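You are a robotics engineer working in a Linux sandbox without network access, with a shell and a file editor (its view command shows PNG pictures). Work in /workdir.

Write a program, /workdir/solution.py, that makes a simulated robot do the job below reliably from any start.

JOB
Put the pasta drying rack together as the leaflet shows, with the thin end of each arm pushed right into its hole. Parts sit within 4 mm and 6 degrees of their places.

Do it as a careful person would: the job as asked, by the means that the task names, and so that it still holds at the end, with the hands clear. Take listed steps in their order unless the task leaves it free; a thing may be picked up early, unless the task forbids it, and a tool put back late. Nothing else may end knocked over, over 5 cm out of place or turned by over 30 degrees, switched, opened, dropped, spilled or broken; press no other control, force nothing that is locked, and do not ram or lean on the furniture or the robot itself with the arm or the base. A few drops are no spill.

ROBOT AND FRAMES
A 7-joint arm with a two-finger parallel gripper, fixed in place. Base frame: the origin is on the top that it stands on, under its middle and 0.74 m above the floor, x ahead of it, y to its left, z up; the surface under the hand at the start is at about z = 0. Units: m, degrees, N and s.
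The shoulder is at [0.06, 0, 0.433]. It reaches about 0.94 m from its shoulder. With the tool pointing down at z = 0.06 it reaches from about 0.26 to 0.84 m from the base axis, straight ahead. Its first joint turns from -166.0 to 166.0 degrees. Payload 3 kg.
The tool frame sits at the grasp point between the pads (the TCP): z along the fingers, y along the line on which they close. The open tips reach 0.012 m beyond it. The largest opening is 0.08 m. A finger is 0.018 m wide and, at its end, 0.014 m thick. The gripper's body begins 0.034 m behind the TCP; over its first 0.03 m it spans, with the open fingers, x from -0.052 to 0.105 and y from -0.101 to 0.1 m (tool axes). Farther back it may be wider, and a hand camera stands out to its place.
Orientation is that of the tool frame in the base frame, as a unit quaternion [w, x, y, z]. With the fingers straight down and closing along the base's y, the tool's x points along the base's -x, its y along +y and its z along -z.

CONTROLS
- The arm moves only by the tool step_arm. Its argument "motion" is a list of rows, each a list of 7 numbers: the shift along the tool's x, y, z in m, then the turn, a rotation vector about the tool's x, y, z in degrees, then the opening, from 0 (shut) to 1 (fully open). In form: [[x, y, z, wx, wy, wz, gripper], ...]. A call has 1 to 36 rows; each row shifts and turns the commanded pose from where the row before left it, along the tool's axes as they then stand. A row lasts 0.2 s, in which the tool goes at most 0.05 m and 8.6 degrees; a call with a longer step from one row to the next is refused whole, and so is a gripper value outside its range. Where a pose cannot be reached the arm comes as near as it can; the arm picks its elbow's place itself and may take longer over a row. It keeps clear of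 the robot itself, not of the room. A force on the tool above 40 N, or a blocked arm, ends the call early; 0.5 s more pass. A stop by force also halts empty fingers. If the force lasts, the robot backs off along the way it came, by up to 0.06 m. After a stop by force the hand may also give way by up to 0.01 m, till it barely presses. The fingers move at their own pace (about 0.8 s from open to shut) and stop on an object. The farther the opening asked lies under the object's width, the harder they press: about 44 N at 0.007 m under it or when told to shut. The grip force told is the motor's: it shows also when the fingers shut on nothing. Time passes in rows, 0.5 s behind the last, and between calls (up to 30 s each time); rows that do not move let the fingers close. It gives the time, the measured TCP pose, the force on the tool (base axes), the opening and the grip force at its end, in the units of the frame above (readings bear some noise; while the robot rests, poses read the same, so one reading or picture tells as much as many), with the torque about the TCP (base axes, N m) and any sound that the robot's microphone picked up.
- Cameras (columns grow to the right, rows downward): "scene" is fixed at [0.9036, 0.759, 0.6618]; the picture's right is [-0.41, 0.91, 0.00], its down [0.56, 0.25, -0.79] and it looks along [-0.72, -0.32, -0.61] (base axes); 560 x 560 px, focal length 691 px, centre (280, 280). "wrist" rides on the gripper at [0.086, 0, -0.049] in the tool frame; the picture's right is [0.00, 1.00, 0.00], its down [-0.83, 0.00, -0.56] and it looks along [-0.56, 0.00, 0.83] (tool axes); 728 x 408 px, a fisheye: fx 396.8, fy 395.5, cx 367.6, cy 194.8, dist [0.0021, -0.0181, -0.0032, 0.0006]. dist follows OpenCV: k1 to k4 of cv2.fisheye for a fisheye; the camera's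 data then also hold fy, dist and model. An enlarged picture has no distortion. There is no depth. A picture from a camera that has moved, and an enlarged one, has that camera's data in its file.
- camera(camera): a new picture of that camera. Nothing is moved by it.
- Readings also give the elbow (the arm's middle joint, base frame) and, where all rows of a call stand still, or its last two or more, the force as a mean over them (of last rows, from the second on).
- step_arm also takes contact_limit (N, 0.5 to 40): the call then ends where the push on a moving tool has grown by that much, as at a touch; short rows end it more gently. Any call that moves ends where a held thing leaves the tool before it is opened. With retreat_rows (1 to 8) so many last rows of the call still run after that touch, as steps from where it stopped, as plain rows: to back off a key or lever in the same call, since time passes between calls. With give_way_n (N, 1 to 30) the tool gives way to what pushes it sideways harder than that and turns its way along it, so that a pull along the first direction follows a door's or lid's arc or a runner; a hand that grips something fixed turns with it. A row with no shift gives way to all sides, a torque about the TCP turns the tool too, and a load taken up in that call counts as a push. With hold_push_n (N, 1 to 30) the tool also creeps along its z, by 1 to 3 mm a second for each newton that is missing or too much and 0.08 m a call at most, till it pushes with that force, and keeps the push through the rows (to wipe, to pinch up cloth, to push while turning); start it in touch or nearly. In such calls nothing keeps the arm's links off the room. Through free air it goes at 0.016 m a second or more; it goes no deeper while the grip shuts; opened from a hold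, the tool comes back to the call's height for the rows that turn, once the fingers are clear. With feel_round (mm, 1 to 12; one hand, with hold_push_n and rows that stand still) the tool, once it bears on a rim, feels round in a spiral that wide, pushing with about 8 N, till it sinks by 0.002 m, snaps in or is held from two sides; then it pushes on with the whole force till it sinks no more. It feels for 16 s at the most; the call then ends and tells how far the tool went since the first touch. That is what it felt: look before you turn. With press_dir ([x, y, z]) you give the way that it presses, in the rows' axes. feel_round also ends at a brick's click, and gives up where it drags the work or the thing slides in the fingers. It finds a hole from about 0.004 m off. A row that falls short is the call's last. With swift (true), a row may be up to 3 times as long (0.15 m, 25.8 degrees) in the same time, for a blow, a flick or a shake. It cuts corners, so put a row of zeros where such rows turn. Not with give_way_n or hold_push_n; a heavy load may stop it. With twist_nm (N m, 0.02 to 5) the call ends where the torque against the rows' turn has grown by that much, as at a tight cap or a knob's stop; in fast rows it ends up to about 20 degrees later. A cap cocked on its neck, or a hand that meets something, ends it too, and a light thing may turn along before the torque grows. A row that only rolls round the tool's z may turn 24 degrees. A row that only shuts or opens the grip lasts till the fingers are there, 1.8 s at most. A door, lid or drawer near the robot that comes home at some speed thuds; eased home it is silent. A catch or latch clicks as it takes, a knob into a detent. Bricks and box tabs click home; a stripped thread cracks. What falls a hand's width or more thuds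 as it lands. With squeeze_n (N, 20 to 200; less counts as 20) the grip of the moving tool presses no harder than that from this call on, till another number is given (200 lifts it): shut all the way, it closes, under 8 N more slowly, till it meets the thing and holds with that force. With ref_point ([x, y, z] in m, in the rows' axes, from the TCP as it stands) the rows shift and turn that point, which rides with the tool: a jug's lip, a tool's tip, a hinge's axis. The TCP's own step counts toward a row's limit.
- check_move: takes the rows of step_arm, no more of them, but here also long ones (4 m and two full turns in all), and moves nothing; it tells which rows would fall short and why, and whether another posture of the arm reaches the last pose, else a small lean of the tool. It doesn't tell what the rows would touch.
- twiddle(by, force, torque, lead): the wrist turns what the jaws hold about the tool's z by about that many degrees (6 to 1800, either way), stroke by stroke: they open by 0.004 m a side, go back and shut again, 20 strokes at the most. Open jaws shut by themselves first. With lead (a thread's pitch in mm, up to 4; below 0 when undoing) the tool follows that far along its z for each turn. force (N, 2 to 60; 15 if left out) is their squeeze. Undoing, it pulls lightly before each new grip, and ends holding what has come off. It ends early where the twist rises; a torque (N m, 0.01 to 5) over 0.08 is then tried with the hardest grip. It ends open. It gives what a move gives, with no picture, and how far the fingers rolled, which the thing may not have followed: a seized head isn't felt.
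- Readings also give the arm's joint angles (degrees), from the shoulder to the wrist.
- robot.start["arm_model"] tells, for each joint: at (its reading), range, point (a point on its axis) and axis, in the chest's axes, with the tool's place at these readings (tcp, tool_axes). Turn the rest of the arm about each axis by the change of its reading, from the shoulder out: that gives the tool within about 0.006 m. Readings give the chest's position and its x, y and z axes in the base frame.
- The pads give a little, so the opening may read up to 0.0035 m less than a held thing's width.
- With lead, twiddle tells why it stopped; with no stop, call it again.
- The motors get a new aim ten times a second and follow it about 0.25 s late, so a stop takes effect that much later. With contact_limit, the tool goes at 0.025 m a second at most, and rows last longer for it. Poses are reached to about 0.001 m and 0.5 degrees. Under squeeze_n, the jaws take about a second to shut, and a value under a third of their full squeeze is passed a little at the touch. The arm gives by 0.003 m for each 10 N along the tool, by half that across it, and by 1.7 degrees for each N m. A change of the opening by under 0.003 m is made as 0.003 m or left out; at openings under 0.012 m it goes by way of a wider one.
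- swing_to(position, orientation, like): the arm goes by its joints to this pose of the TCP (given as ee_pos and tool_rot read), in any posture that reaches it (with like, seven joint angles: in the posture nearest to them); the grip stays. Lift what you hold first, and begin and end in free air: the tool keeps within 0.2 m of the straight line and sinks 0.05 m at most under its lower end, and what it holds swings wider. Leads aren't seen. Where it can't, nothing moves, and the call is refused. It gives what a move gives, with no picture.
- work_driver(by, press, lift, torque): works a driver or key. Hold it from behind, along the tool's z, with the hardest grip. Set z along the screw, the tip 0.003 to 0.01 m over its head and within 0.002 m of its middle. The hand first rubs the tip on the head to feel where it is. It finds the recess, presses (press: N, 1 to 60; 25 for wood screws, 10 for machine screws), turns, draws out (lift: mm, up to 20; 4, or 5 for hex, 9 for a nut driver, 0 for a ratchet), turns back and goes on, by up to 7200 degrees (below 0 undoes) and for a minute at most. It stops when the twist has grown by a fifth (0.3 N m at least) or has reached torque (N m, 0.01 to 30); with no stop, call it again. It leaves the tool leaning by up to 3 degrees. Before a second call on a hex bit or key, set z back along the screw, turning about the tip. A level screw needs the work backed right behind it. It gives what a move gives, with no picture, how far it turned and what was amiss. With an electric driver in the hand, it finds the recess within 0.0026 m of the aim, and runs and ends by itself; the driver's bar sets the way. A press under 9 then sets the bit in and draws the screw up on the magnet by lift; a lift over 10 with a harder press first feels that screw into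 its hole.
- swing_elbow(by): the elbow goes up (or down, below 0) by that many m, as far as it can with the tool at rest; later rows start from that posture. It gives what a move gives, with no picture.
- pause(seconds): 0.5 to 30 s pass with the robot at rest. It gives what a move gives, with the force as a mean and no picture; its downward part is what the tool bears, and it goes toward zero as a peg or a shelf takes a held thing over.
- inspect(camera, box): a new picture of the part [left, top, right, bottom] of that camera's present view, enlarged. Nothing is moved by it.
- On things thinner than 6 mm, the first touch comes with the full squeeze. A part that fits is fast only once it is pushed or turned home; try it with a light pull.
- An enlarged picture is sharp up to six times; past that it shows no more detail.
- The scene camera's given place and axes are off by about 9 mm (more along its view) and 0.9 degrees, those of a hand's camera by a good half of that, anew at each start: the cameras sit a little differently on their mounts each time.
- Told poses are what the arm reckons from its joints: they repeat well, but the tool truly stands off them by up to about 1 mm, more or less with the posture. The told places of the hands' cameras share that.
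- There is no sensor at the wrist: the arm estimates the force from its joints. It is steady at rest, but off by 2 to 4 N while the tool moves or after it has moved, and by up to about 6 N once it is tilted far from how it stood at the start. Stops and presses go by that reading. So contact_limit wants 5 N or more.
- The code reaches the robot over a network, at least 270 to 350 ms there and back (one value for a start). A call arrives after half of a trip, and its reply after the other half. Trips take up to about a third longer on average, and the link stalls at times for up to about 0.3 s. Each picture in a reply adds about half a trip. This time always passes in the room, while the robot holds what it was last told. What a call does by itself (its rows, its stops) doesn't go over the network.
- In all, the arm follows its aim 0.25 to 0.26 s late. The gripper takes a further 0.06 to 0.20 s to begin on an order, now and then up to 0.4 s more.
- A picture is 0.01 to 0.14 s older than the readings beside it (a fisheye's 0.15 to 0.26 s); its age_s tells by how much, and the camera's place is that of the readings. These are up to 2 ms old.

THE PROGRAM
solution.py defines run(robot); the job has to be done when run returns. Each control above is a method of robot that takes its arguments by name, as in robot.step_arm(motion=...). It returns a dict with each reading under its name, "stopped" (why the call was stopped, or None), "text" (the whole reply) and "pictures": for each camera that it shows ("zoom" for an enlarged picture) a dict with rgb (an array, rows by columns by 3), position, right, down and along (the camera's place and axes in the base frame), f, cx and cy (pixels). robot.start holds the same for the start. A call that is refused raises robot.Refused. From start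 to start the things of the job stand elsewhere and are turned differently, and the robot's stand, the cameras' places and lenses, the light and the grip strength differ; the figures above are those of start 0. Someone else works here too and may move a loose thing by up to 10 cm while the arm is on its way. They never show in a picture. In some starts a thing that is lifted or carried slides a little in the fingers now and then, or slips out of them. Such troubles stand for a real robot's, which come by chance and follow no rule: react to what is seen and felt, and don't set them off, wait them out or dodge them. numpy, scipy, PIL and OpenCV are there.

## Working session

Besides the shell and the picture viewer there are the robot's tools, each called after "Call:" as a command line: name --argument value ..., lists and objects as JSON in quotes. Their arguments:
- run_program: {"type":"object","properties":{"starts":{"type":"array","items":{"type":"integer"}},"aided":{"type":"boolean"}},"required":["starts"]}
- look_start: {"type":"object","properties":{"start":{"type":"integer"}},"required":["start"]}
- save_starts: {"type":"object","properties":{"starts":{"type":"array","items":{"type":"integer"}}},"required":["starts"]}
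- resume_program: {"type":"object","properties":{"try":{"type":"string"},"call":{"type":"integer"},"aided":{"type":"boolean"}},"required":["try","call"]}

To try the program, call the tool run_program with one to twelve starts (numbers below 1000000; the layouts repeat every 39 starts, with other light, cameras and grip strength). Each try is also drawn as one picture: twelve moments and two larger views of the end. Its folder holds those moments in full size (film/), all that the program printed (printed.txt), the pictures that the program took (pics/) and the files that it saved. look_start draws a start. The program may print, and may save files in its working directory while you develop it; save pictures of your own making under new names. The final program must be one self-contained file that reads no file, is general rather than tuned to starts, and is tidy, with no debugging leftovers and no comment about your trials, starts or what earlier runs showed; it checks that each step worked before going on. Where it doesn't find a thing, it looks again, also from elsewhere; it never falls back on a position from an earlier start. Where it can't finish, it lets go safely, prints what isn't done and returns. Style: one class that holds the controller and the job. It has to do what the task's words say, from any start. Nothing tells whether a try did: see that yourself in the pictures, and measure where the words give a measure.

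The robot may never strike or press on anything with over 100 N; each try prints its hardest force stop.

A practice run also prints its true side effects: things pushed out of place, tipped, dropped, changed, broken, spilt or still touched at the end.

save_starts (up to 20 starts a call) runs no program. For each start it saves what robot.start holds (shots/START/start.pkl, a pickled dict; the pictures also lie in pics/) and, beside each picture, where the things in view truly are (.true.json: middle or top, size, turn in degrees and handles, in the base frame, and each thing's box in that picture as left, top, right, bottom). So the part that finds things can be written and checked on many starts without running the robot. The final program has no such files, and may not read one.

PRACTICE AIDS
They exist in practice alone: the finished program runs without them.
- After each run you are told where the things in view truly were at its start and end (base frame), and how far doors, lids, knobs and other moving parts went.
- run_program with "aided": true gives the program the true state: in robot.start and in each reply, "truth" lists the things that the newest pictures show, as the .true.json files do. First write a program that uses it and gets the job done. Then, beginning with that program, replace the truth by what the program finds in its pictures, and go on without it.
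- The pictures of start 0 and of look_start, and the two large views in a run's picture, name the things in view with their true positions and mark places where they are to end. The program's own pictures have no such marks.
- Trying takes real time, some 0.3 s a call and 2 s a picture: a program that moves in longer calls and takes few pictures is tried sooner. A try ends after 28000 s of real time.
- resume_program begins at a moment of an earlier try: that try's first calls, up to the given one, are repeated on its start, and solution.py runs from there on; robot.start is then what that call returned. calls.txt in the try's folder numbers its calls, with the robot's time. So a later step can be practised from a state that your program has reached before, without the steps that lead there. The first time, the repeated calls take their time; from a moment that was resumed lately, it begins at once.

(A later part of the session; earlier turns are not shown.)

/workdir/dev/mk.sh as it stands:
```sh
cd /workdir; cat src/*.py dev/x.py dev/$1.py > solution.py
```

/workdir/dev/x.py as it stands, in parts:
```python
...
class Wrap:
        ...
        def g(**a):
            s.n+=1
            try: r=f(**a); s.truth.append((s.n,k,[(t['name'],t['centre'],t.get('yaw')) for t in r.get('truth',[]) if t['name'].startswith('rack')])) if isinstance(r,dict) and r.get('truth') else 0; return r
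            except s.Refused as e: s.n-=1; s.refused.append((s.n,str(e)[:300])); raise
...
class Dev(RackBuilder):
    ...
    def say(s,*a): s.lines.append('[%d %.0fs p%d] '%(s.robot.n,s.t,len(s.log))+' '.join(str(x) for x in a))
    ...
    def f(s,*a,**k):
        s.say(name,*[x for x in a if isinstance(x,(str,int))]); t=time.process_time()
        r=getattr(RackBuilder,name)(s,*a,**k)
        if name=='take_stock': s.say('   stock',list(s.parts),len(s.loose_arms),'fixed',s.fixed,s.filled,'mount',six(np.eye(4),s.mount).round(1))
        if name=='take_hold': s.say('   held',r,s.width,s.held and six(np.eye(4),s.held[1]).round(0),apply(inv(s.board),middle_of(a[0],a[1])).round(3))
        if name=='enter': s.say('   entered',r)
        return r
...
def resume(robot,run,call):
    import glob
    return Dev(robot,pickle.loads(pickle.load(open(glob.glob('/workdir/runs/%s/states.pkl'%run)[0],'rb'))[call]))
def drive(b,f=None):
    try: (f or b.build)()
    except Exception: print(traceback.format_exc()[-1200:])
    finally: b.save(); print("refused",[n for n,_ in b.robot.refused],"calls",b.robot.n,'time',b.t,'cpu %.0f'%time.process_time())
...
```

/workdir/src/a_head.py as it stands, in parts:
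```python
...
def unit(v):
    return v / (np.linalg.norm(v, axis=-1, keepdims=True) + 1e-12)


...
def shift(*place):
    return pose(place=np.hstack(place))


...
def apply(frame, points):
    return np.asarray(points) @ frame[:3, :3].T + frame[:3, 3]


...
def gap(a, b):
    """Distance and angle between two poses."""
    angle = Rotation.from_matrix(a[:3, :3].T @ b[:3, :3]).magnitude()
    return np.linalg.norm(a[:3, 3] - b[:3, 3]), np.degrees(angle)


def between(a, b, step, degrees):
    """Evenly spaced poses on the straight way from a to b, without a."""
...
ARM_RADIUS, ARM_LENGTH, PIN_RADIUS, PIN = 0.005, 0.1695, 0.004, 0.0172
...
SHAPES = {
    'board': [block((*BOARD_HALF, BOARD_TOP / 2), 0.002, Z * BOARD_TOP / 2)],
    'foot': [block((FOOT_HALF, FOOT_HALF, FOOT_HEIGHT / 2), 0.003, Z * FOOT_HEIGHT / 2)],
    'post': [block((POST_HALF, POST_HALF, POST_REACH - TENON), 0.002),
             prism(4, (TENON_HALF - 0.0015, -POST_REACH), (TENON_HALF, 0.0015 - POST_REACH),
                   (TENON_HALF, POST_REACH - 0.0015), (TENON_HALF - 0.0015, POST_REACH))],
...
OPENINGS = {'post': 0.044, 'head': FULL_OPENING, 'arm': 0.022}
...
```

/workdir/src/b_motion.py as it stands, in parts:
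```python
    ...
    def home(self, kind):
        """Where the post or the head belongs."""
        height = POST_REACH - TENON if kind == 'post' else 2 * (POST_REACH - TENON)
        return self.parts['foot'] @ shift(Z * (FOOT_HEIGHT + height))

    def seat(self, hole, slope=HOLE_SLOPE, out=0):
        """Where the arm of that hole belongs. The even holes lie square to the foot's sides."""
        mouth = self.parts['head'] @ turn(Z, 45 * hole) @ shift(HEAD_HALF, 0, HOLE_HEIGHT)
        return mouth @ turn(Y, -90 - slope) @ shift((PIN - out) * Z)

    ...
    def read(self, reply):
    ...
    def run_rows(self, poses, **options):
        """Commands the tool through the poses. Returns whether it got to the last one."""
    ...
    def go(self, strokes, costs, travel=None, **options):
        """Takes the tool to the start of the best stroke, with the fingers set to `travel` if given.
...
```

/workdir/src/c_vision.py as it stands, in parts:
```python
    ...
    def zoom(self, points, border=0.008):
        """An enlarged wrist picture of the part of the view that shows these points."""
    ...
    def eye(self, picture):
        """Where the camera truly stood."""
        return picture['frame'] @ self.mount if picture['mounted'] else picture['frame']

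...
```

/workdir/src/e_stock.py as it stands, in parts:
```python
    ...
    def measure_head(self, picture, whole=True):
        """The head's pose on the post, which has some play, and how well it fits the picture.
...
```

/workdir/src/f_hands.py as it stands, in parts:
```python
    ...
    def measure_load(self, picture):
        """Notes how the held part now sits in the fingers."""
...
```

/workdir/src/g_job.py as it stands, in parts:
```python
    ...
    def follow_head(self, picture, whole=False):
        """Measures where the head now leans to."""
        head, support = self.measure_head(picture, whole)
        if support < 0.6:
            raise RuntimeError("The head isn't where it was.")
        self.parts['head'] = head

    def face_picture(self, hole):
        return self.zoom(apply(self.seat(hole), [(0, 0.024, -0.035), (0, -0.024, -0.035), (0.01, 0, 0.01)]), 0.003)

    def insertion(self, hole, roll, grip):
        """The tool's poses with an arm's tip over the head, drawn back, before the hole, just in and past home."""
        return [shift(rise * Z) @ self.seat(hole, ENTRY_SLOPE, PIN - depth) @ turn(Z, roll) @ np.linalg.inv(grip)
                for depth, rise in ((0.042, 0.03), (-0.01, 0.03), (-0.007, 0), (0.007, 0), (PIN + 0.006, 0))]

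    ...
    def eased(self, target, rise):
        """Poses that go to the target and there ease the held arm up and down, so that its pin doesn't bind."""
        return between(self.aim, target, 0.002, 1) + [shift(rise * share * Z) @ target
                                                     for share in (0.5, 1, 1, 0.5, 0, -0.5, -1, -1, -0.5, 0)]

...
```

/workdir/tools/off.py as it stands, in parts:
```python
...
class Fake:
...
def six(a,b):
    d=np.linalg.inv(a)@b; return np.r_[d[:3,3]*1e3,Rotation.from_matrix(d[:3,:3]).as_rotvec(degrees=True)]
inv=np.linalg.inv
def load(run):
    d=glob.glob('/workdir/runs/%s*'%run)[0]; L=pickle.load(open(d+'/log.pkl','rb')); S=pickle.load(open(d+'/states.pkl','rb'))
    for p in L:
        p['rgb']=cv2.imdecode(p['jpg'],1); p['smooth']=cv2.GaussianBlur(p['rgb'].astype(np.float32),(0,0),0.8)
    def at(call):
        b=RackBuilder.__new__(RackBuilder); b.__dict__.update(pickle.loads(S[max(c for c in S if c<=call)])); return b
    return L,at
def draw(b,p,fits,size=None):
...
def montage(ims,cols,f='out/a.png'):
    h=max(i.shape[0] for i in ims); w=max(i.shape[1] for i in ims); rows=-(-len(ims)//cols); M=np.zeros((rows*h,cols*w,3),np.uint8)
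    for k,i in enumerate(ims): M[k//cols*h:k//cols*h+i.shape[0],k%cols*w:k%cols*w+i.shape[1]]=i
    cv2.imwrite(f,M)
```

View /workdir/out/a.png

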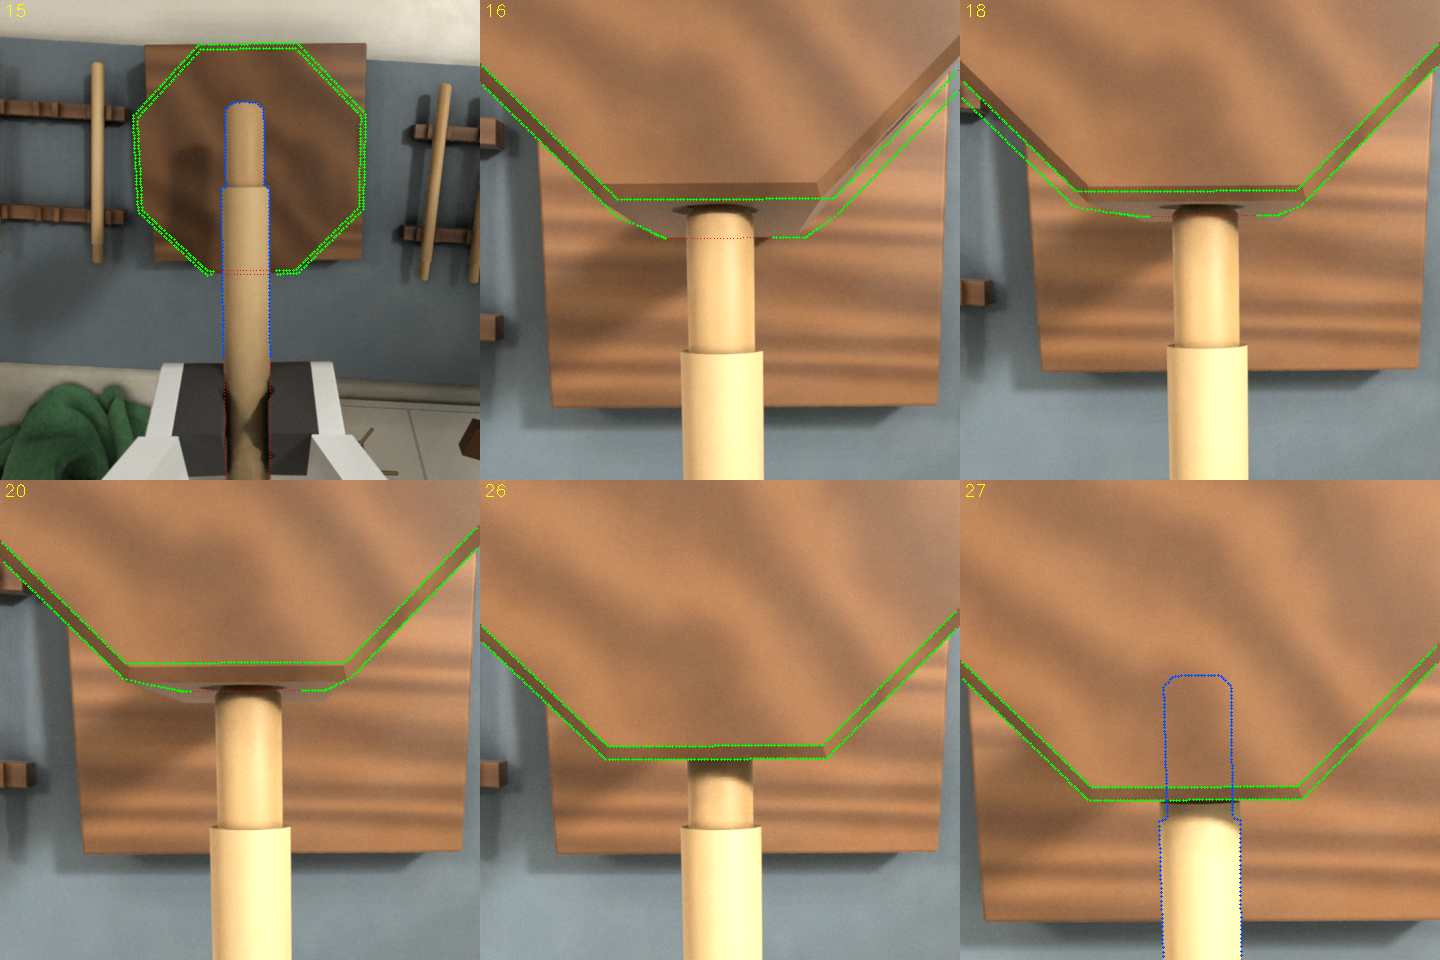

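```bash
cd /workdir && cat > /tmp/a.py <<'E'
exec(open('tools/off.py').read())
import re
for run in sorted(glob.glob('runs/02[23]_*')):
    T=open(run+'/trace.txt').read().splitlines(); L=pickle.load(open(run+'/log.pkl','rb')); out=[]
    S=pickle.load(open(run+'/states.pkl','rb')); s=pickle.loads(S[max(S)])
    for i,l in enumerate(T):
        m=re.match(r'\[(\d+) \d+s p(\d+)\] enter (\d) (-?\d+)',l)
        if m:
            p=L[int(m[2])]; f={k:v for k,v,_ in p.get('fits',[])}
            res=[x for x in T[i:i+7] if 'entered' in x or 'SETBACK' in x][0]
            if 'head' in f and 'arm' in f:
                hand=p['frame']@inv(s['wrist']); g=inv(hand)@f['arm']
                out.append('%s%s:%.1f/%.1f'%(m[3],'' if 'True' in res else 'X',f['head'][2,3]*1e3-226,(g[:3,3]@g[:3,0])*1e3))
    print(run[5:],six(np.eye(4),s['mount']).round(1),*out)
E
python3 /tmp/a.py; cat out/dry0.txt
```

```text
022_start25 [ 1.8  4.6 -0.5  0.7 -0.3 -0.3] 2:0.4/-2.6 0:1.0/-2.0 6:0.2/-3.9 4X:0.5/-2.6 4:0.8/-2.7 1:0.3/-8.5 3:1.2/-6.0 5:0.8/-3.1 7:1.1/-2.1
022_start39 [ 3.7 -3.3 -8.2 -0.1  0.4  0. ] 2:0.1/-3.5 6X:1.9/-4.4 6:0.3/-4.7 0:0.1/-3.2 4X:0.2/-2.9 4X:0.3/-3.0 4:0.3/-3.0 1:0.5/-3.3 3:0.1/-9.7 7:0.2/-10.6 5:0.2/-3.2
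022_start42 [-5.1  1.6 -7.9 -0.2  0.1  0.9] 2:0.1/-3.6 0:-0.3/-2.9 6:0.2/-3.9 4:0.2/-3.5 3:0.0/-5.2 1:0.3/-10.8 7:-0.2/-11.2 5:0.2/-8.7
022_start49 [-5.3  0.1 -6.1 -0.1  0.4  0.2] 4:0.5/-3.3 2:0.2/-2.2 0:0.5/-5.3 6:0.3/-2.2 1:0.2/-3.2 7:0.5/-8.9 5:0.4/-2.2 3:0.4/-8.8
022_start51 [ 1.5 -1.7 14.9  0.1  0.3 -0.1] 2:0.1/-4.4 4:0.2/-3.7 6:0.4/-3.6 0:0.4/-3.0 1:0.8/-3.5 7:-0.2/-7.6 3:0.2/-11.0
022_start73 [ 8.6 -1.2  2.  -0.4 -0.3  0. ] 2:1.0/-5.3 4:-1.3/-2.3 6:0.7/-4.9 0:0.3/-2.2 1:1.2/-2.6 5:1.2/-2.3 3:0.8/-8.9 7:1.0/-2.9
023_start40 [-0.9 -4.7 -1.3 -0.  -0.5 -0.7] 2:0.1/-6.8 4:0.3/-2.8 6X:0.6/-4.4 6:0.4/-4.6 0:0.5/-2.3 1:0.3/-4.7 3:0.6/-6.1 5:0.8/-10.6 7:0.4/-14.2
023_start41 [1.2 3.8 0.1 0.2 1.1 0.2] 2:0.4/-3.2 4:0.3/-2.4 6:0.3/-7.4 0:0.2/-3.2 7:0.5/-2.6
023_start44 [1.1 4.5 2.4 0.1 0.3 0.2] 2:0.1/-3.6 6X:0.2/-4.6 6X:0.4/-4.8 6:0.7/-5.0 4:0.4/-2.4 0:0.1/-3.6 3:0.3/-10.2 1:-0.1/-10.2 5:0.5/-8.6 7:0.0/-11.1
023_start45 [ 0.4 -2.5  4.9  0.3  0.5 -0.2] 2:-0.0/-3.6 6:0.1/-7.8 0:0.2/-3.3 4:-0.0/-3.6 3:0.1/-3.5 1:-0.2/-11.0 5:0.5/-3.2 7X:0.1/-11.7 7:0.1/-12.2
023_start46 [ 4.4 -3.3  3.7 -0.2  0.1  0.6] 2X:2.0/-2.7 2X:3.8/-4.1 2X:3.8/-4.4 2:0.1/-4.5
023_start47 [-7.1 -1.6  3.8 -0.   0.2 -0.6]
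023_start50 [ -1.3   5.7 -19.4  -0.4  -0.3   0.3] 2:0.5/-3.6 6X:0.4/-3.8 6:0.7/-3.9 4X:0.6/-2.7 4:0.4/-3.2 0X:1.1/-3.2 0X:1.3/-3.1 0X:1.1/-3.2 0X:0.9/-3.1 0X:1.1/-2.8 0X:1.1/-3.0 0X:1.1/-3.1 0:1.1/-3.2 1:0.7/-9.8 3:0.2/-3.2 5:0.2/-14.6 7:0.9/-10.7
023_start52 [ 4.4  1.5  1.  -0.  -0.4  0.9]
023_start53 [-0.2  2.6  2.6  0.1  0.   0.1] 2:0.3/-3.0 4:0.2/-2.6 6:0.4/-3.7 0:0.8/-3.2 5:0.2/-4.2 1:0.1/-11.6 3:0.4/-10.9 7:-0.1/-10.9
023_start54 [-2.1 -5.   0.8  0.1  0.3 -0.3]
023_start55 [-1.3  0.  -5.4  0.2 -0.2 -0.2] 2:0.6/-3.3 6:0.1/-3.6 0:0.4/-2.9 4X:0.5/-3.3 4X:0.3/-3.4 4X:0.3/-3.3 4:0.7/-3.4 1:0.3/-10.1 3:0.2/-9.7 5:0.7/-3.5 7:0.5/-6.8
023_start56 [ 1.   4.5 -3.8  0.7 -0.1  0.1] 2:0.5/-4.8 4:0.5/-2.3 6X:1.6/-9.7 6:0.7/-10.0 0:0.1/-10.7 7:0.5/-3.3 1:0.4/-4.2 5:1.5/-6.4 3:0.4/-10.4
0 8  (28,-4)~[13,-30,0] (-14,-4)>0 (14,-4)>2 (19,-4)>6 (23,-4)>4 (-23,-4)>7 (-18,-4)>5 (-28,-4)>1 (13,-29)>3 46s
```

```bash
cd /workdir && grep -A22 "enter 0" runs/023_start50/trace.txt | grep -v take_stock | cut -c1-150 | head -30;  grep -A16 "enter 4" runs/023_start55/trace.txt | grep -v take_stock | cut -c1-150 | head -20;  grep -A5 "enter 4" runs/022_start39/trace.txt | grep -v take_stock | cut -c1-150 | head -20; grep -A5 "enter 6" runs/023_start44/trace.txt | grep -v take_stock | cut -c1-150 | head -20
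```

```text
[190 438s p38] enter 0 -25
[191 438s p39]    fit measure_load arm 0.99 [ 0.7  0.3 -1.5 -0.   0.8  0. ]
[191 438s p39]    fit measure_head head 1.53 [-0.1 -0.2  0.  -0.2  0.1  0. ]
[194 446s p40]    fit measure_head head 1.40 [-1.3  0.3  0.1  0.1 -0.1  0.2]
[195 452s p40]    entered False
[195 452s p40] enter 0 -25
[196 452s p41]    fit measure_load arm 0.99 [-0.1 -0.1 -0.   0.1 -0.2  0. ]
[196 452s p41]    fit measure_head head 1.60 [-0. -0. -0. -0.  0. -0.]
[199 460s p42]    fit measure_head head 1.38 [-1.3  1.3  0.1  0.1 -0.   0.1]
[200 465s p42]    entered False
[200 465s p42] enter 0 -25
[201 465s p43]    fit measure_load arm 0.99 [ 0.  -0.  -0.   0.  -0.1 -0. ]
[201 465s p43]    fit measure_head head 1.57 [-0. -0. -0. -0.  0. -0.]
[204 473s p44]    fit measure_head head 1.38 [ 0. -0.  0.  0. -0. -0.]
[205 479s p44]    entered False
[205 479s p44] SETBACK The arm didn't find its hole.
[215 496s p47] check_rack
[219 502s p48]    fit measure_head head 1.20 [-0. -0. -0.  0. -0.  0.]
[219 502s p48]    arm 2 out 0.0 sup 0.96
[219 502s p48]    arm 4 out 0.0 sup 0.98
[219 502s p48]    arm 6 out 0.0 sup 0.95
[219 502s p48]    stock ['foot', 'post', 'head'] 4 fixed {'head', 'post'} {2, 4, 6} mount [ -1.3   5.7 -19.4  -0.4  -0.3   0.3]
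[219 502s p48] mount_arm
[220 507s p48] enter 0 -10
[221 507s p49]    fit measure_load arm 0.99 [ 0.   0.  -0.1 -0.  -0.  -0. ]
[221 507s p49]    fit measure_head head 1.53 [-0. -0.  0. -0.  0.  0.]
[224 515s p50]    fit measure_head head 1.74 [ 0.   0.   0.1  0.  -0.1 -0. ]
[225 521s p50]    entered False
[225 521s p50] enter 0 -10
[226 521s p51]    fit measure_load arm 0.99 [ 0.   0.  -0.  -0.  -0.2  0. ]
[152 332s p35] enter 4 0
[153 332s p36]    fit measure_load arm 0.95 [-0.2  0.2  1.5 -0.  -0.2 -0. ]
[153 332s p36]    fit measure_head head 1.86 [-0. -0. -0. -0.  0. -0.]
[156 340s p37]    fit measure_head head 1.92 [-0. -0. -0. -0.  0. -0.]
[157 345s p37]    entered False
[157 345s p37] enter 4 0
[158 345s p38]    fit measure_load arm 0.95 [-0.1 -0.  -0.   0.  -0.   0. ]
[158 345s p38]    fit measure_head head 1.70 [-0.  -0.1  0.  -0.1  0.1 -0. ]
[161 353s p39]    fit measure_head head 1.67 [ 0.   0.  -0.   0.   0.   0.1]
[162 358s p39]    entered False
[162 358s p39] enter 4 0
[163 358s p40]    fit measure_load arm 0.94 [-0.  -0.   0.  -0.  -0.1 -0. ]
[163 358s p40]    fit measure_head head 1.69 [-0.  -0.1  0.  -0.1  0.  -0. ]
[166 366s p41]    fit measure_head head 1.68 [0. 0. 0. 0. 0. 0.]
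[167 372s p41]    entered False
[167 372s p41] SETBACK The arm didn't find its hole.
[179 416s p45] check_rack
[181 419s p46]    fit measure_head head 1.25 [-0.   0.   0.1 -0.   0.   0. ]
[181 419s p46]    arm 0 out 0.0 sup 0.00
[181 419s p46]    arm 2 out 0.0 sup 0.97
[156 341s p34] enter 4 0
[157 341s p35]    fit measure_load arm 0.98 [ 0.2  0.3 -0.7 -0.1  0.3  0. ]
[157 341s p35]    fit measure_head head 1.46 [ 0. -0.  0. -0. -0. -0.]
[160 349s p36]    fit measure_head head 1.83 [1.  0.9 0.1 0.  0.  0.4]
[161 354s p36]    entered False
[161 354s p36] enter 4 0
[162 354s p37]    fit measure_load arm 0.98 [-0.  -0.  -0.   0.   0.1  0. ]
[162 354s p37]    fit measure_head head 1.40 [-0. -0. -0. -0.  0.  0.]
[165 362s p38]    fit measure_head head 1.82 [1.  1.  0.1 0.  0.  0.5]
[166 367s p38]    entered False
[166 367s p38] enter 4 0
[167 367s p39]    fit measure_load arm 0.98 [0.  0.  0.  0.  0.1 0. ]
[167 367s p39]    fit measure_head head 1.45 [-0. -0. -0. -0.  0.  0.]
[170 374s p40]    fit measure_head head 1.98 [-0. -0.  0.  0.  0.  0.]
[170 374s p40]    entered True
[170 374s p40] push_home 4
[142 340s p26] enter 6 0
[143 340s p27]    fit measure_load arm 0.97 [ 0.  -0.1 -0.6  0.1  1.8  0. ]
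[143 340s p27]    fit measure_head head 1.33 [ 0.  0.  0.  0. -0.  0.]
[146 348s p28]    fit measure_head head 0.82 [ 1.4  1.5  0.  -0.   0.   0.2]
[147 353s p28]    entered False
[147 353s p28] enter 6 0
[148 353s p29]    fit measure_load arm 0.97 [ 0.1  0.  -0.  -0.   0.1  0. ]
[148 353s p29]    fit measure_head head 1.22 [ 0.  0.  0.  0. -0. -0.]
[151 361s p30]    fit measure_head head 0.92 [ 1.4  1.4  0.1 -0.   0.   0. ]
[152 367s p30]    entered False
[152 367s p30] enter 6 0
[153 367s p31]    fit measure_load arm 0.97 [-0.1  0.   0.  -0.   0.   0. ]
[153 367s p31]    fit measure_head head 1.19 [-0. -0. -0. -0. -0.  0.]
[156 374s p32]    fit measure_head head 1.17 [-0.  -0.   0.1 -0.   0.  -0. ]
[156 374s p32]    entered True
[156 374s p32] push_home 6
```

```bash
cd /workdir && cat > tools/lm.py <<'E'
# lm.py cols size run:pic ...
exec(open('tools/off.py').read())
ims=[]; R={}
for a in sys.argv[3:]:
    run,ks=a.split(':'); L,at=load(run)
    for i in map(int,ks.split(',')):
        p=L[i-1]; b=at(p['call']); b.mount=p['mount'] if p['call']>9 else at(12).mount
        im=draw(b,p,p.get('fits',[]),int(sys.argv[2])); cv2.putText(im,'%s:%d'%(run[-2:],i),(4,16),0,0.55,(0,255,255),1); ims.append(im)
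montage(ims,int(sys.argv[1]))
E
python3 tools/lm.py 4 380 023_start50:39,40,42,50 023_start55:36,37,39,41 022_start39:35,36,38,40 023_start44:27,28,30,32
```

```text
(no output)
```

View /workdir/out/a.png

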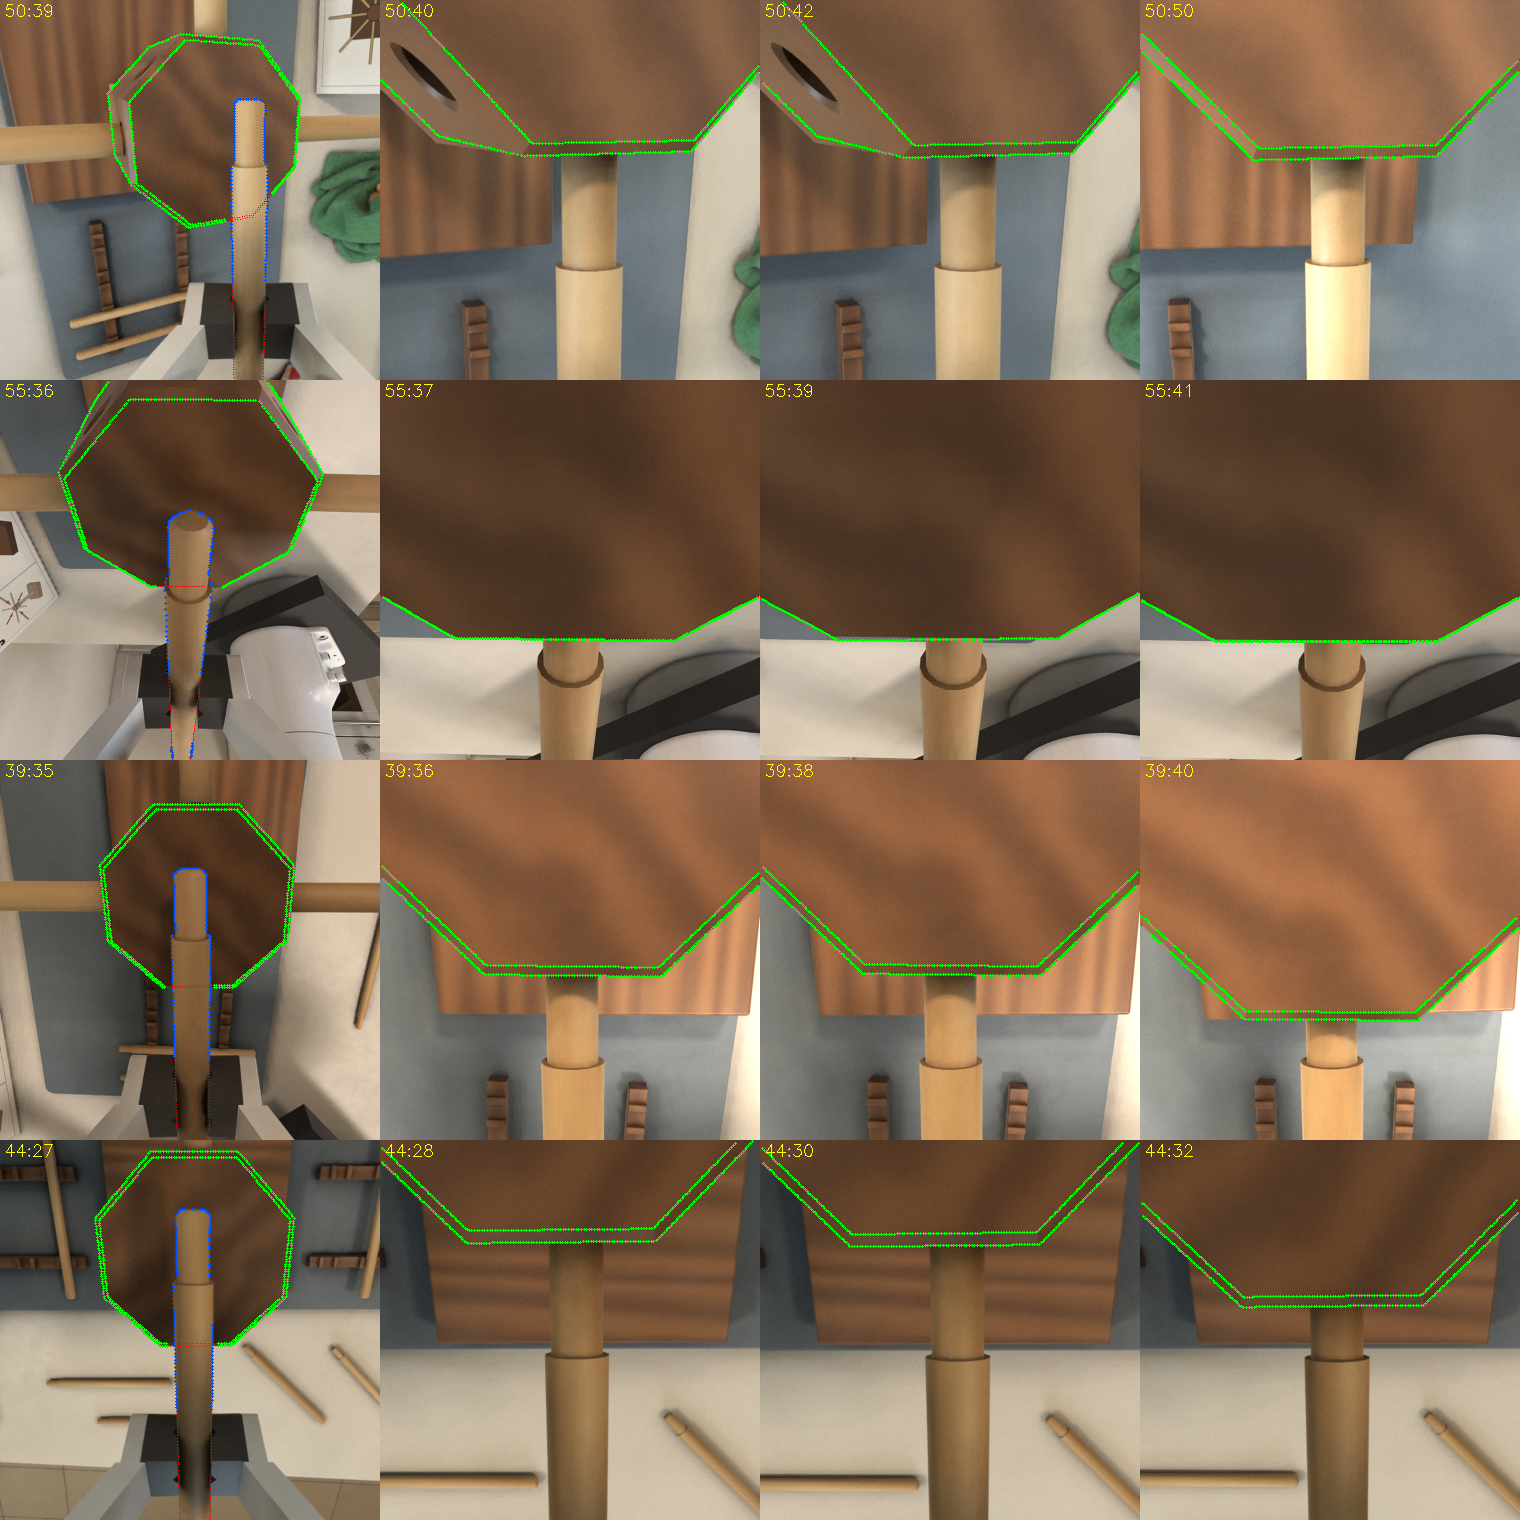

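```bash
cd /workdir && grep -B3 "enter 0 -25" runs/023_start50/trace.txt | head -4 | cut -c1-120; grep -B2 "enter 4" runs/023_start55/trace.txt | head -3| cut -c1-120; cat > dev/g1.py <<'E'
def helix(aim,first,last,cycles,rise,side=0,n=8):
    way=between(first,last,gap(first,last)[0]/(cycles*n)+1e-9,90)
    lat=unit(np.cross(Z,last[:3,3]-first[:3,3]))
    return between(aim,first,0.002,1)+[shift(rise*np.sin(2*np.pi*(k+1)/n)*Z+side*np.sin(2*np.pi*(k+1)/n*1.5)*lat)@p for k,p in enumerate(way)]+[last]
def trial(s,hole,roll,name,dz,dy=0):
    picture = s.zoom(np.vstack([apply(s.parts['head'], SHAPES['head'][0]), s.tool[:3, 3]]), 0.006)
    s.measure_load(picture); s.follow_head(picture, whole=True)
    rest = s.parts['head']; inward=unit(s.seat(hole)[:3,2]*[1,1,0]); off=shift(dz*1e-3*Z+dy*1e-3*np.cross(Z,inward))
    over, back, before, just_in, _ = s.insertion(hole, roll, s.held[1]); before=off@before; just_in=off@just_in
    s.run_rows(between(s.aim, back, 0.015, 4) + between(back, before, 0.01, 4) + [before])
    first=between(before,just_in,0.001,9)[7]
    if name=='A': rows=s.eased(just_in, 0.0015)
    if name=='B': rows=helix(s.aim,first,just_in,3,0.0018)
    if name=='C': rows=helix(s.aim,first,just_in,3,0.0018,0.0008)
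    if name=='D': rows=between(s.aim,just_in,0.002,1)+[just_in]
    ok=s.run_rows(rows, contact_limit=9)
    s.parts['head'], support = s.measure_head(s.face_picture(hole), whole=False)
    tip=apply(np.linalg.inv(s.seat(hole)), (s.tool @ s.held[1])[:3, 3]); depth=tip[2]+PIN
    r='%+.0f:%.1f%s'%(dz or dy,depth*1e3,'' if ok else '!')
    s.say('TRIAL',name,r,'rest %.1f z %.1f'%((rest[:3,3]-s.home('head')[:3,3])@inward*1e3,rest[2,3]*1e3-226),six(np.eye(4),s.held[1]).round(1))
    s.parts['head'] = rest
    s.run_rows(between(s.aim, before, 0.002, 1) + between(before, back, 0.01, 4)+ between(back, over, 0.015, 4) + [over])
    return r
def run(robot):
    b=resume(robot,RUN,CALL)
    def f():
        hole,roll=HOLE,ROLL
        print(b.go([b.insertion(hole,roll,b.held[1])],[0],opening=OPENINGS['arm'],loaded=3))
        for name in NAMES: print(name,*[trial(b,hole,roll,name,dz) for dz in DZ])
    drive(b,f)
RUN,CALL,HOLE,ROLL,NAMES,DZ='023_start50',187,0,-25,'DAB',(-2,-1,0,1,2)
E
python3 -c "
import pickle; print(sorted(pickle.load(open('runs/023_start50/states.pkl','rb'))))"; cat out/dry0.txt
```

```text
[183 422s p38]    fit look_closely arm 0.94 [ 0.  0. -0. -0. -0. -0.]
[186 429s p38]    held True 0.0092 [63.  0. 23.  0. 72.  0.] [ 0.19 -0.04  0.03]
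[187 431s p38] mount_arm
[190 438s p38] enter 0 -25
[146 321s p35]    held True 0.0086 [ 65.   0.  -8.   0. 100.   0.] [-0.14 -0.04  0.03]
[147 323s p35] mount_arm
[152 332s p35] enter 4 0
[0, 16, 39, 47, 63, 71, 77, 83, 90, 96, 102, 108, 114, 121, 131, 139, 155, 163, 179, 187, 205, 235, 257, 265, 280, 284, 290, 297, 308, 317, 324, 331, 342, 349, 359, 366, 377, 379]
0 8  (28,-4)~[13,-30,0] (-14,-4)>0 (14,-4)>2 (19,-4)>6 (23,-4)>4 (-23,-4)>7 (-18,-4)>5 (-28,-4)>1 (13,-29)>3 46s
1 8  (27,-4)~[23,-30,180] (-14,-4)>2 (14,-4)>4 (18,-4)>6 (23,-4)>0 (-18,-4)>5 (-23,-4)>1 (-27,-4)>3 (22,-29)>7 41s
```

```bash
cd /workdir && sh dev/mk.sh g1; ps aux | grep dry | head -3
```

```text
agent     5435  0.0  0.0   4320  2684 ?        S    12:39   0:00 grep dry
```

Call:
resume_program --try "023_start50" --call 187 --aided true

```text
start 50: the program ran to its end; ended at 538 s after 43 calls; force stops 0; side effects: dr arm5 is still touched; picture: runs/024_start50/film.png
truly, at the start (base frame, m): rack foot middle [0.565, 0.221, 0.029], turned -139.0 degrees; rack post middle [0.795, 0.215, 0.025], turned -55.0 degrees; rack head middle [0.642, 0.05, 0.036], turned -60.0 degrees; rack arm middle [0.677, 0.312, 0.029], turned 131.0 degrees; rack arm middle [0.711, 0.341, 0.029], turned 131.0 degrees; rack arm middle [0.746, 0.37, 0.029], turned 131.0 degrees; rack arm middle [0.78, 0.4, 0.029], turned 131.0 degrees; rack arm middle [0.458, 0.122, 0.029], turned 131.0 degrees; rack arm middle [0.424, 0.093, 0.029], turned 131.0 degrees; rack arm middle [0.39, 0.063, 0.029], turned 131.0 degrees; rack arm middle [0.355, 0.034, 0.029], turned 131.0 degrees; drying rack board middle [0.597, 0.183, 0.014], turned -139.0 degrees; green t-shirt middle [0.666,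 -0.158, 0.032], its own corners (two of the hem, then the upper outer ends) [[0.607, -0.106, 0.001], [0.664, -0.151, 0.001], [0.632, -0.263, 0.001], [0.682, -0.065, 0.001]], the middle of its top edge [0.71, -0.233, 0.005], 21% lying open; drying rack leaflet middle [0.94, 0.12, 0.133], turned -135.0 degrees
truly, at the end (base frame, m): rack foot middle [0.565, 0.221, 0.029], turned -139.0 degrees; rack post middle [0.534, 0.185, 0.059], turned 133.0 degrees; rack head middle [0.593, 0.243, 0.27], turned -49.0 degrees; rack arm middle [0.533, 0.321, 0.28], turned 129.0 degrees; rack arm middle [0.662, 0.174, 0.284], turned -47.0 degrees; rack arm middle [0.566, 0.503, 0.005], turned 176.0 degrees; rack arm middle [0.338, 0.302, 0.005], turned 86.0 degrees; rack arm middle [0.666, 0.306, 0.25], turned 41.0 degrees; rack arm middle [0.518, 0.175, 0.3], turned -138.0 degrees; rack arm middle [0.389, 0.063, 0.029], turned 131.0 degrees; rack arm middle [0.355, 0.034, 0.029], turned 131.0 degrees; drying rack board middle [0.597, 0.183, 0.014], turned -139.0 degrees
0
D -2:-1.2 -1:5.4 +0:-0.7 +1:2.1 +2:0.1
Traceback (most recent call last):
  File "solution.py", line 1535, in drive
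    try: (f or b.build)()
         ~~~~~~~~~~~~~~^^
  File "solution.py", line 1576, in f
    for name in NAMES: print(name,*[trial(b,hole,roll,name,dz) for dz in DZ])
                                    ~~~~~^^^^^^^^^^^^^^^^^^^^^
  File "solution.py", line 1554, in trial
    s.measure_load(picture); s.follow_head(picture, whole=True)
                             ~~~~~~~~~~~~~^^^^^^^^^^^^^^^^^^^^^
  File "solution.py", line 1242, in follow_head
    raise RuntimeError("The head isn't where it was.")
RuntimeError: The head isn't where it was.

refused [] calls 230 time 537.4 cpu 15
```

```bash
cd /workdir && cut -c1-170 runs/024_start50/trace.txt; python3 tools/lm.py 4 380 024_start50:1,2,3,4,5,6,7,8,9,10,11
```

```text
[190 437s p1]    fit measure_load arm 0.99 [ 0.6  0.3 -1.4 -0.   0.7  0. ]
[190 437s p1]    fit measure_head head 1.49 [-0.1 -0.1  0.  -0.2  0.1 -0. ]
[193 444s p2]    fit measure_head head 1.17 [-1.3  1.2  0.1  0.1 -0.1  0.2]
[193 444s p2] TRIAL D -2:-1.2 rest -0.9 z 0.8 [61.6  0.3 22.2 -0.  72.9  0. ]
[195 449s p3]    fit measure_load arm 0.99 [-0.1 -0.1 -0.   0.1 -0.  -0. ]
[195 449s p3]    fit measure_head head 1.11 [ 0.1 -0.   0.  -0.  -0.1 -0. ]
[198 456s p4]    fit measure_head head 1.73 [ 0.1 -0.1  0.  -0.1 -0.1  0. ]
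[198 456s p4] TRIAL D -1:5.4 rest 5.1 z 1.6 [61.5  0.2 22.2  0.1 72.9 -0. ]
[200 462s p5]    fit measure_load arm 0.99 [ 0.1 -0.1  0.   0.1  0.1  0. ]
[200 462s p5]    fit measure_head head 1.04 [ 1.4  0.1 -0.3 -0.   0.1  0.1]
[203 468s p6]    fit measure_head head 1.16 [-1.3  1.2  0.1  0.1 -0.   0.3]
[203 468s p6] TRIAL D +0:-0.7 rest -3.2 z 1.4 [61.6  0.1 22.1  0.1 73.  -0.1]
[205 473s p7]    fit measure_load arm 0.99 [-0.1  0.  -0.  -0.  -0.1  0. ]
[205 473s p7]    fit measure_head head 0.82 [ 0. -0.  0. -0. -0.  0.]
[208 479s p8]    fit measure_head head 1.23 [ 0. -0.  0.  0. -0. -0.]
[208 479s p8] TRIAL D +1:2.1 rest 3.1 z 1.8 [61.5  0.1 22.2  0.1 73.  -0.1]
[210 485s p9]    fit measure_load arm 0.99 [ 0.1 -0.   0.   0.  -0.1  0. ]
[210 485s p9]    fit measure_head head 1.11 [-0.1 -0.  -0.  -0.   0.1 -0.1]
[213 491s p10]    fit measure_head head 0.89 [-0.5  1.4  0.  -0.  -0.  -4. ]
[213 491s p10] TRIAL D +2:0.1 rest -2.2 z 1.3 [61.6  0.1 22.2  0.1 72.9 -0.1]
[215 496s p11]    fit measure_load arm 0.98 [-0.   0.  -0.  -0.   0.2 -0. ]
[215 496s p11]    fit measure_head head 0.96 [ 0.  -0.   0.   0.  -0.1 -0.1]
[218 505s p12]    fit measure_head head 1.56 [-0. -0. -0. -0.  0.  0.]
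[218 505s p12] TRIAL A -2:14.6 rest 5.0 z 1.6 [61.5  0.1 22.3  0.1 72.9 -0.1]
[220 510s p13]    fit measure_load arm 0.99 [ 0.1 -0.   0.   0.   0.1 -0. ]
[220 510s p13]    fit measure_head head 1.01 [ 1.1  0.3 -1.  -0.   0.1  0. ]
[223 519s p14]    fit measure_head head 1.24 [-1.4  0.3  0.1  0.1 -0.   0.2]
[223 519s p14] TRIAL A -1:-1.3 rest -2.8 z 1.2 [61.6  0.1 22.2  0.1 73.  -0.1]
[225 524s p15]    fit measure_load arm 0.99 [ 0.   0.  -0.  -0.   0.1 -0. ]
[225 524s p15]    fit measure_head head 1.02 [ 0.  -0.   0.1 -0.  -0.1 -0.2]
[228 532s p16]    fit measure_head head 1.21 [ 0. -0.  0.  0. -0. -0.]
[228 532s p16] TRIAL A +0:5.7 rest 4.1 z 1.5 [61.5  0.1 22.2  0.1 73.  -0.1]
[230 537s p17]    fit measure_load arm 0.79 [-0.7 -0.  -0.5  0.  -1.1 -0. ]
[230 537s p17]    fit measure_load arm 0.85 [-0.6 -0.1 -2.5  0.  -1.  -0. ]
[230 537s p17]    fit measure_head head 0.35 [-0.1  0.  -0.2 -0.   0.  -0. ]Traceback (most recent call last):
  File "/workdir/tools/lm.py", line 7, in <module>
    p=L[i-1]; b=at(p['call']); b.mount=p['mount'] if p['call']>9 else at(12).mount
                ~~^^^^^^^^^^^
  File "<string>", line 33, in at
ValueError: max() iterable argument is empty
```

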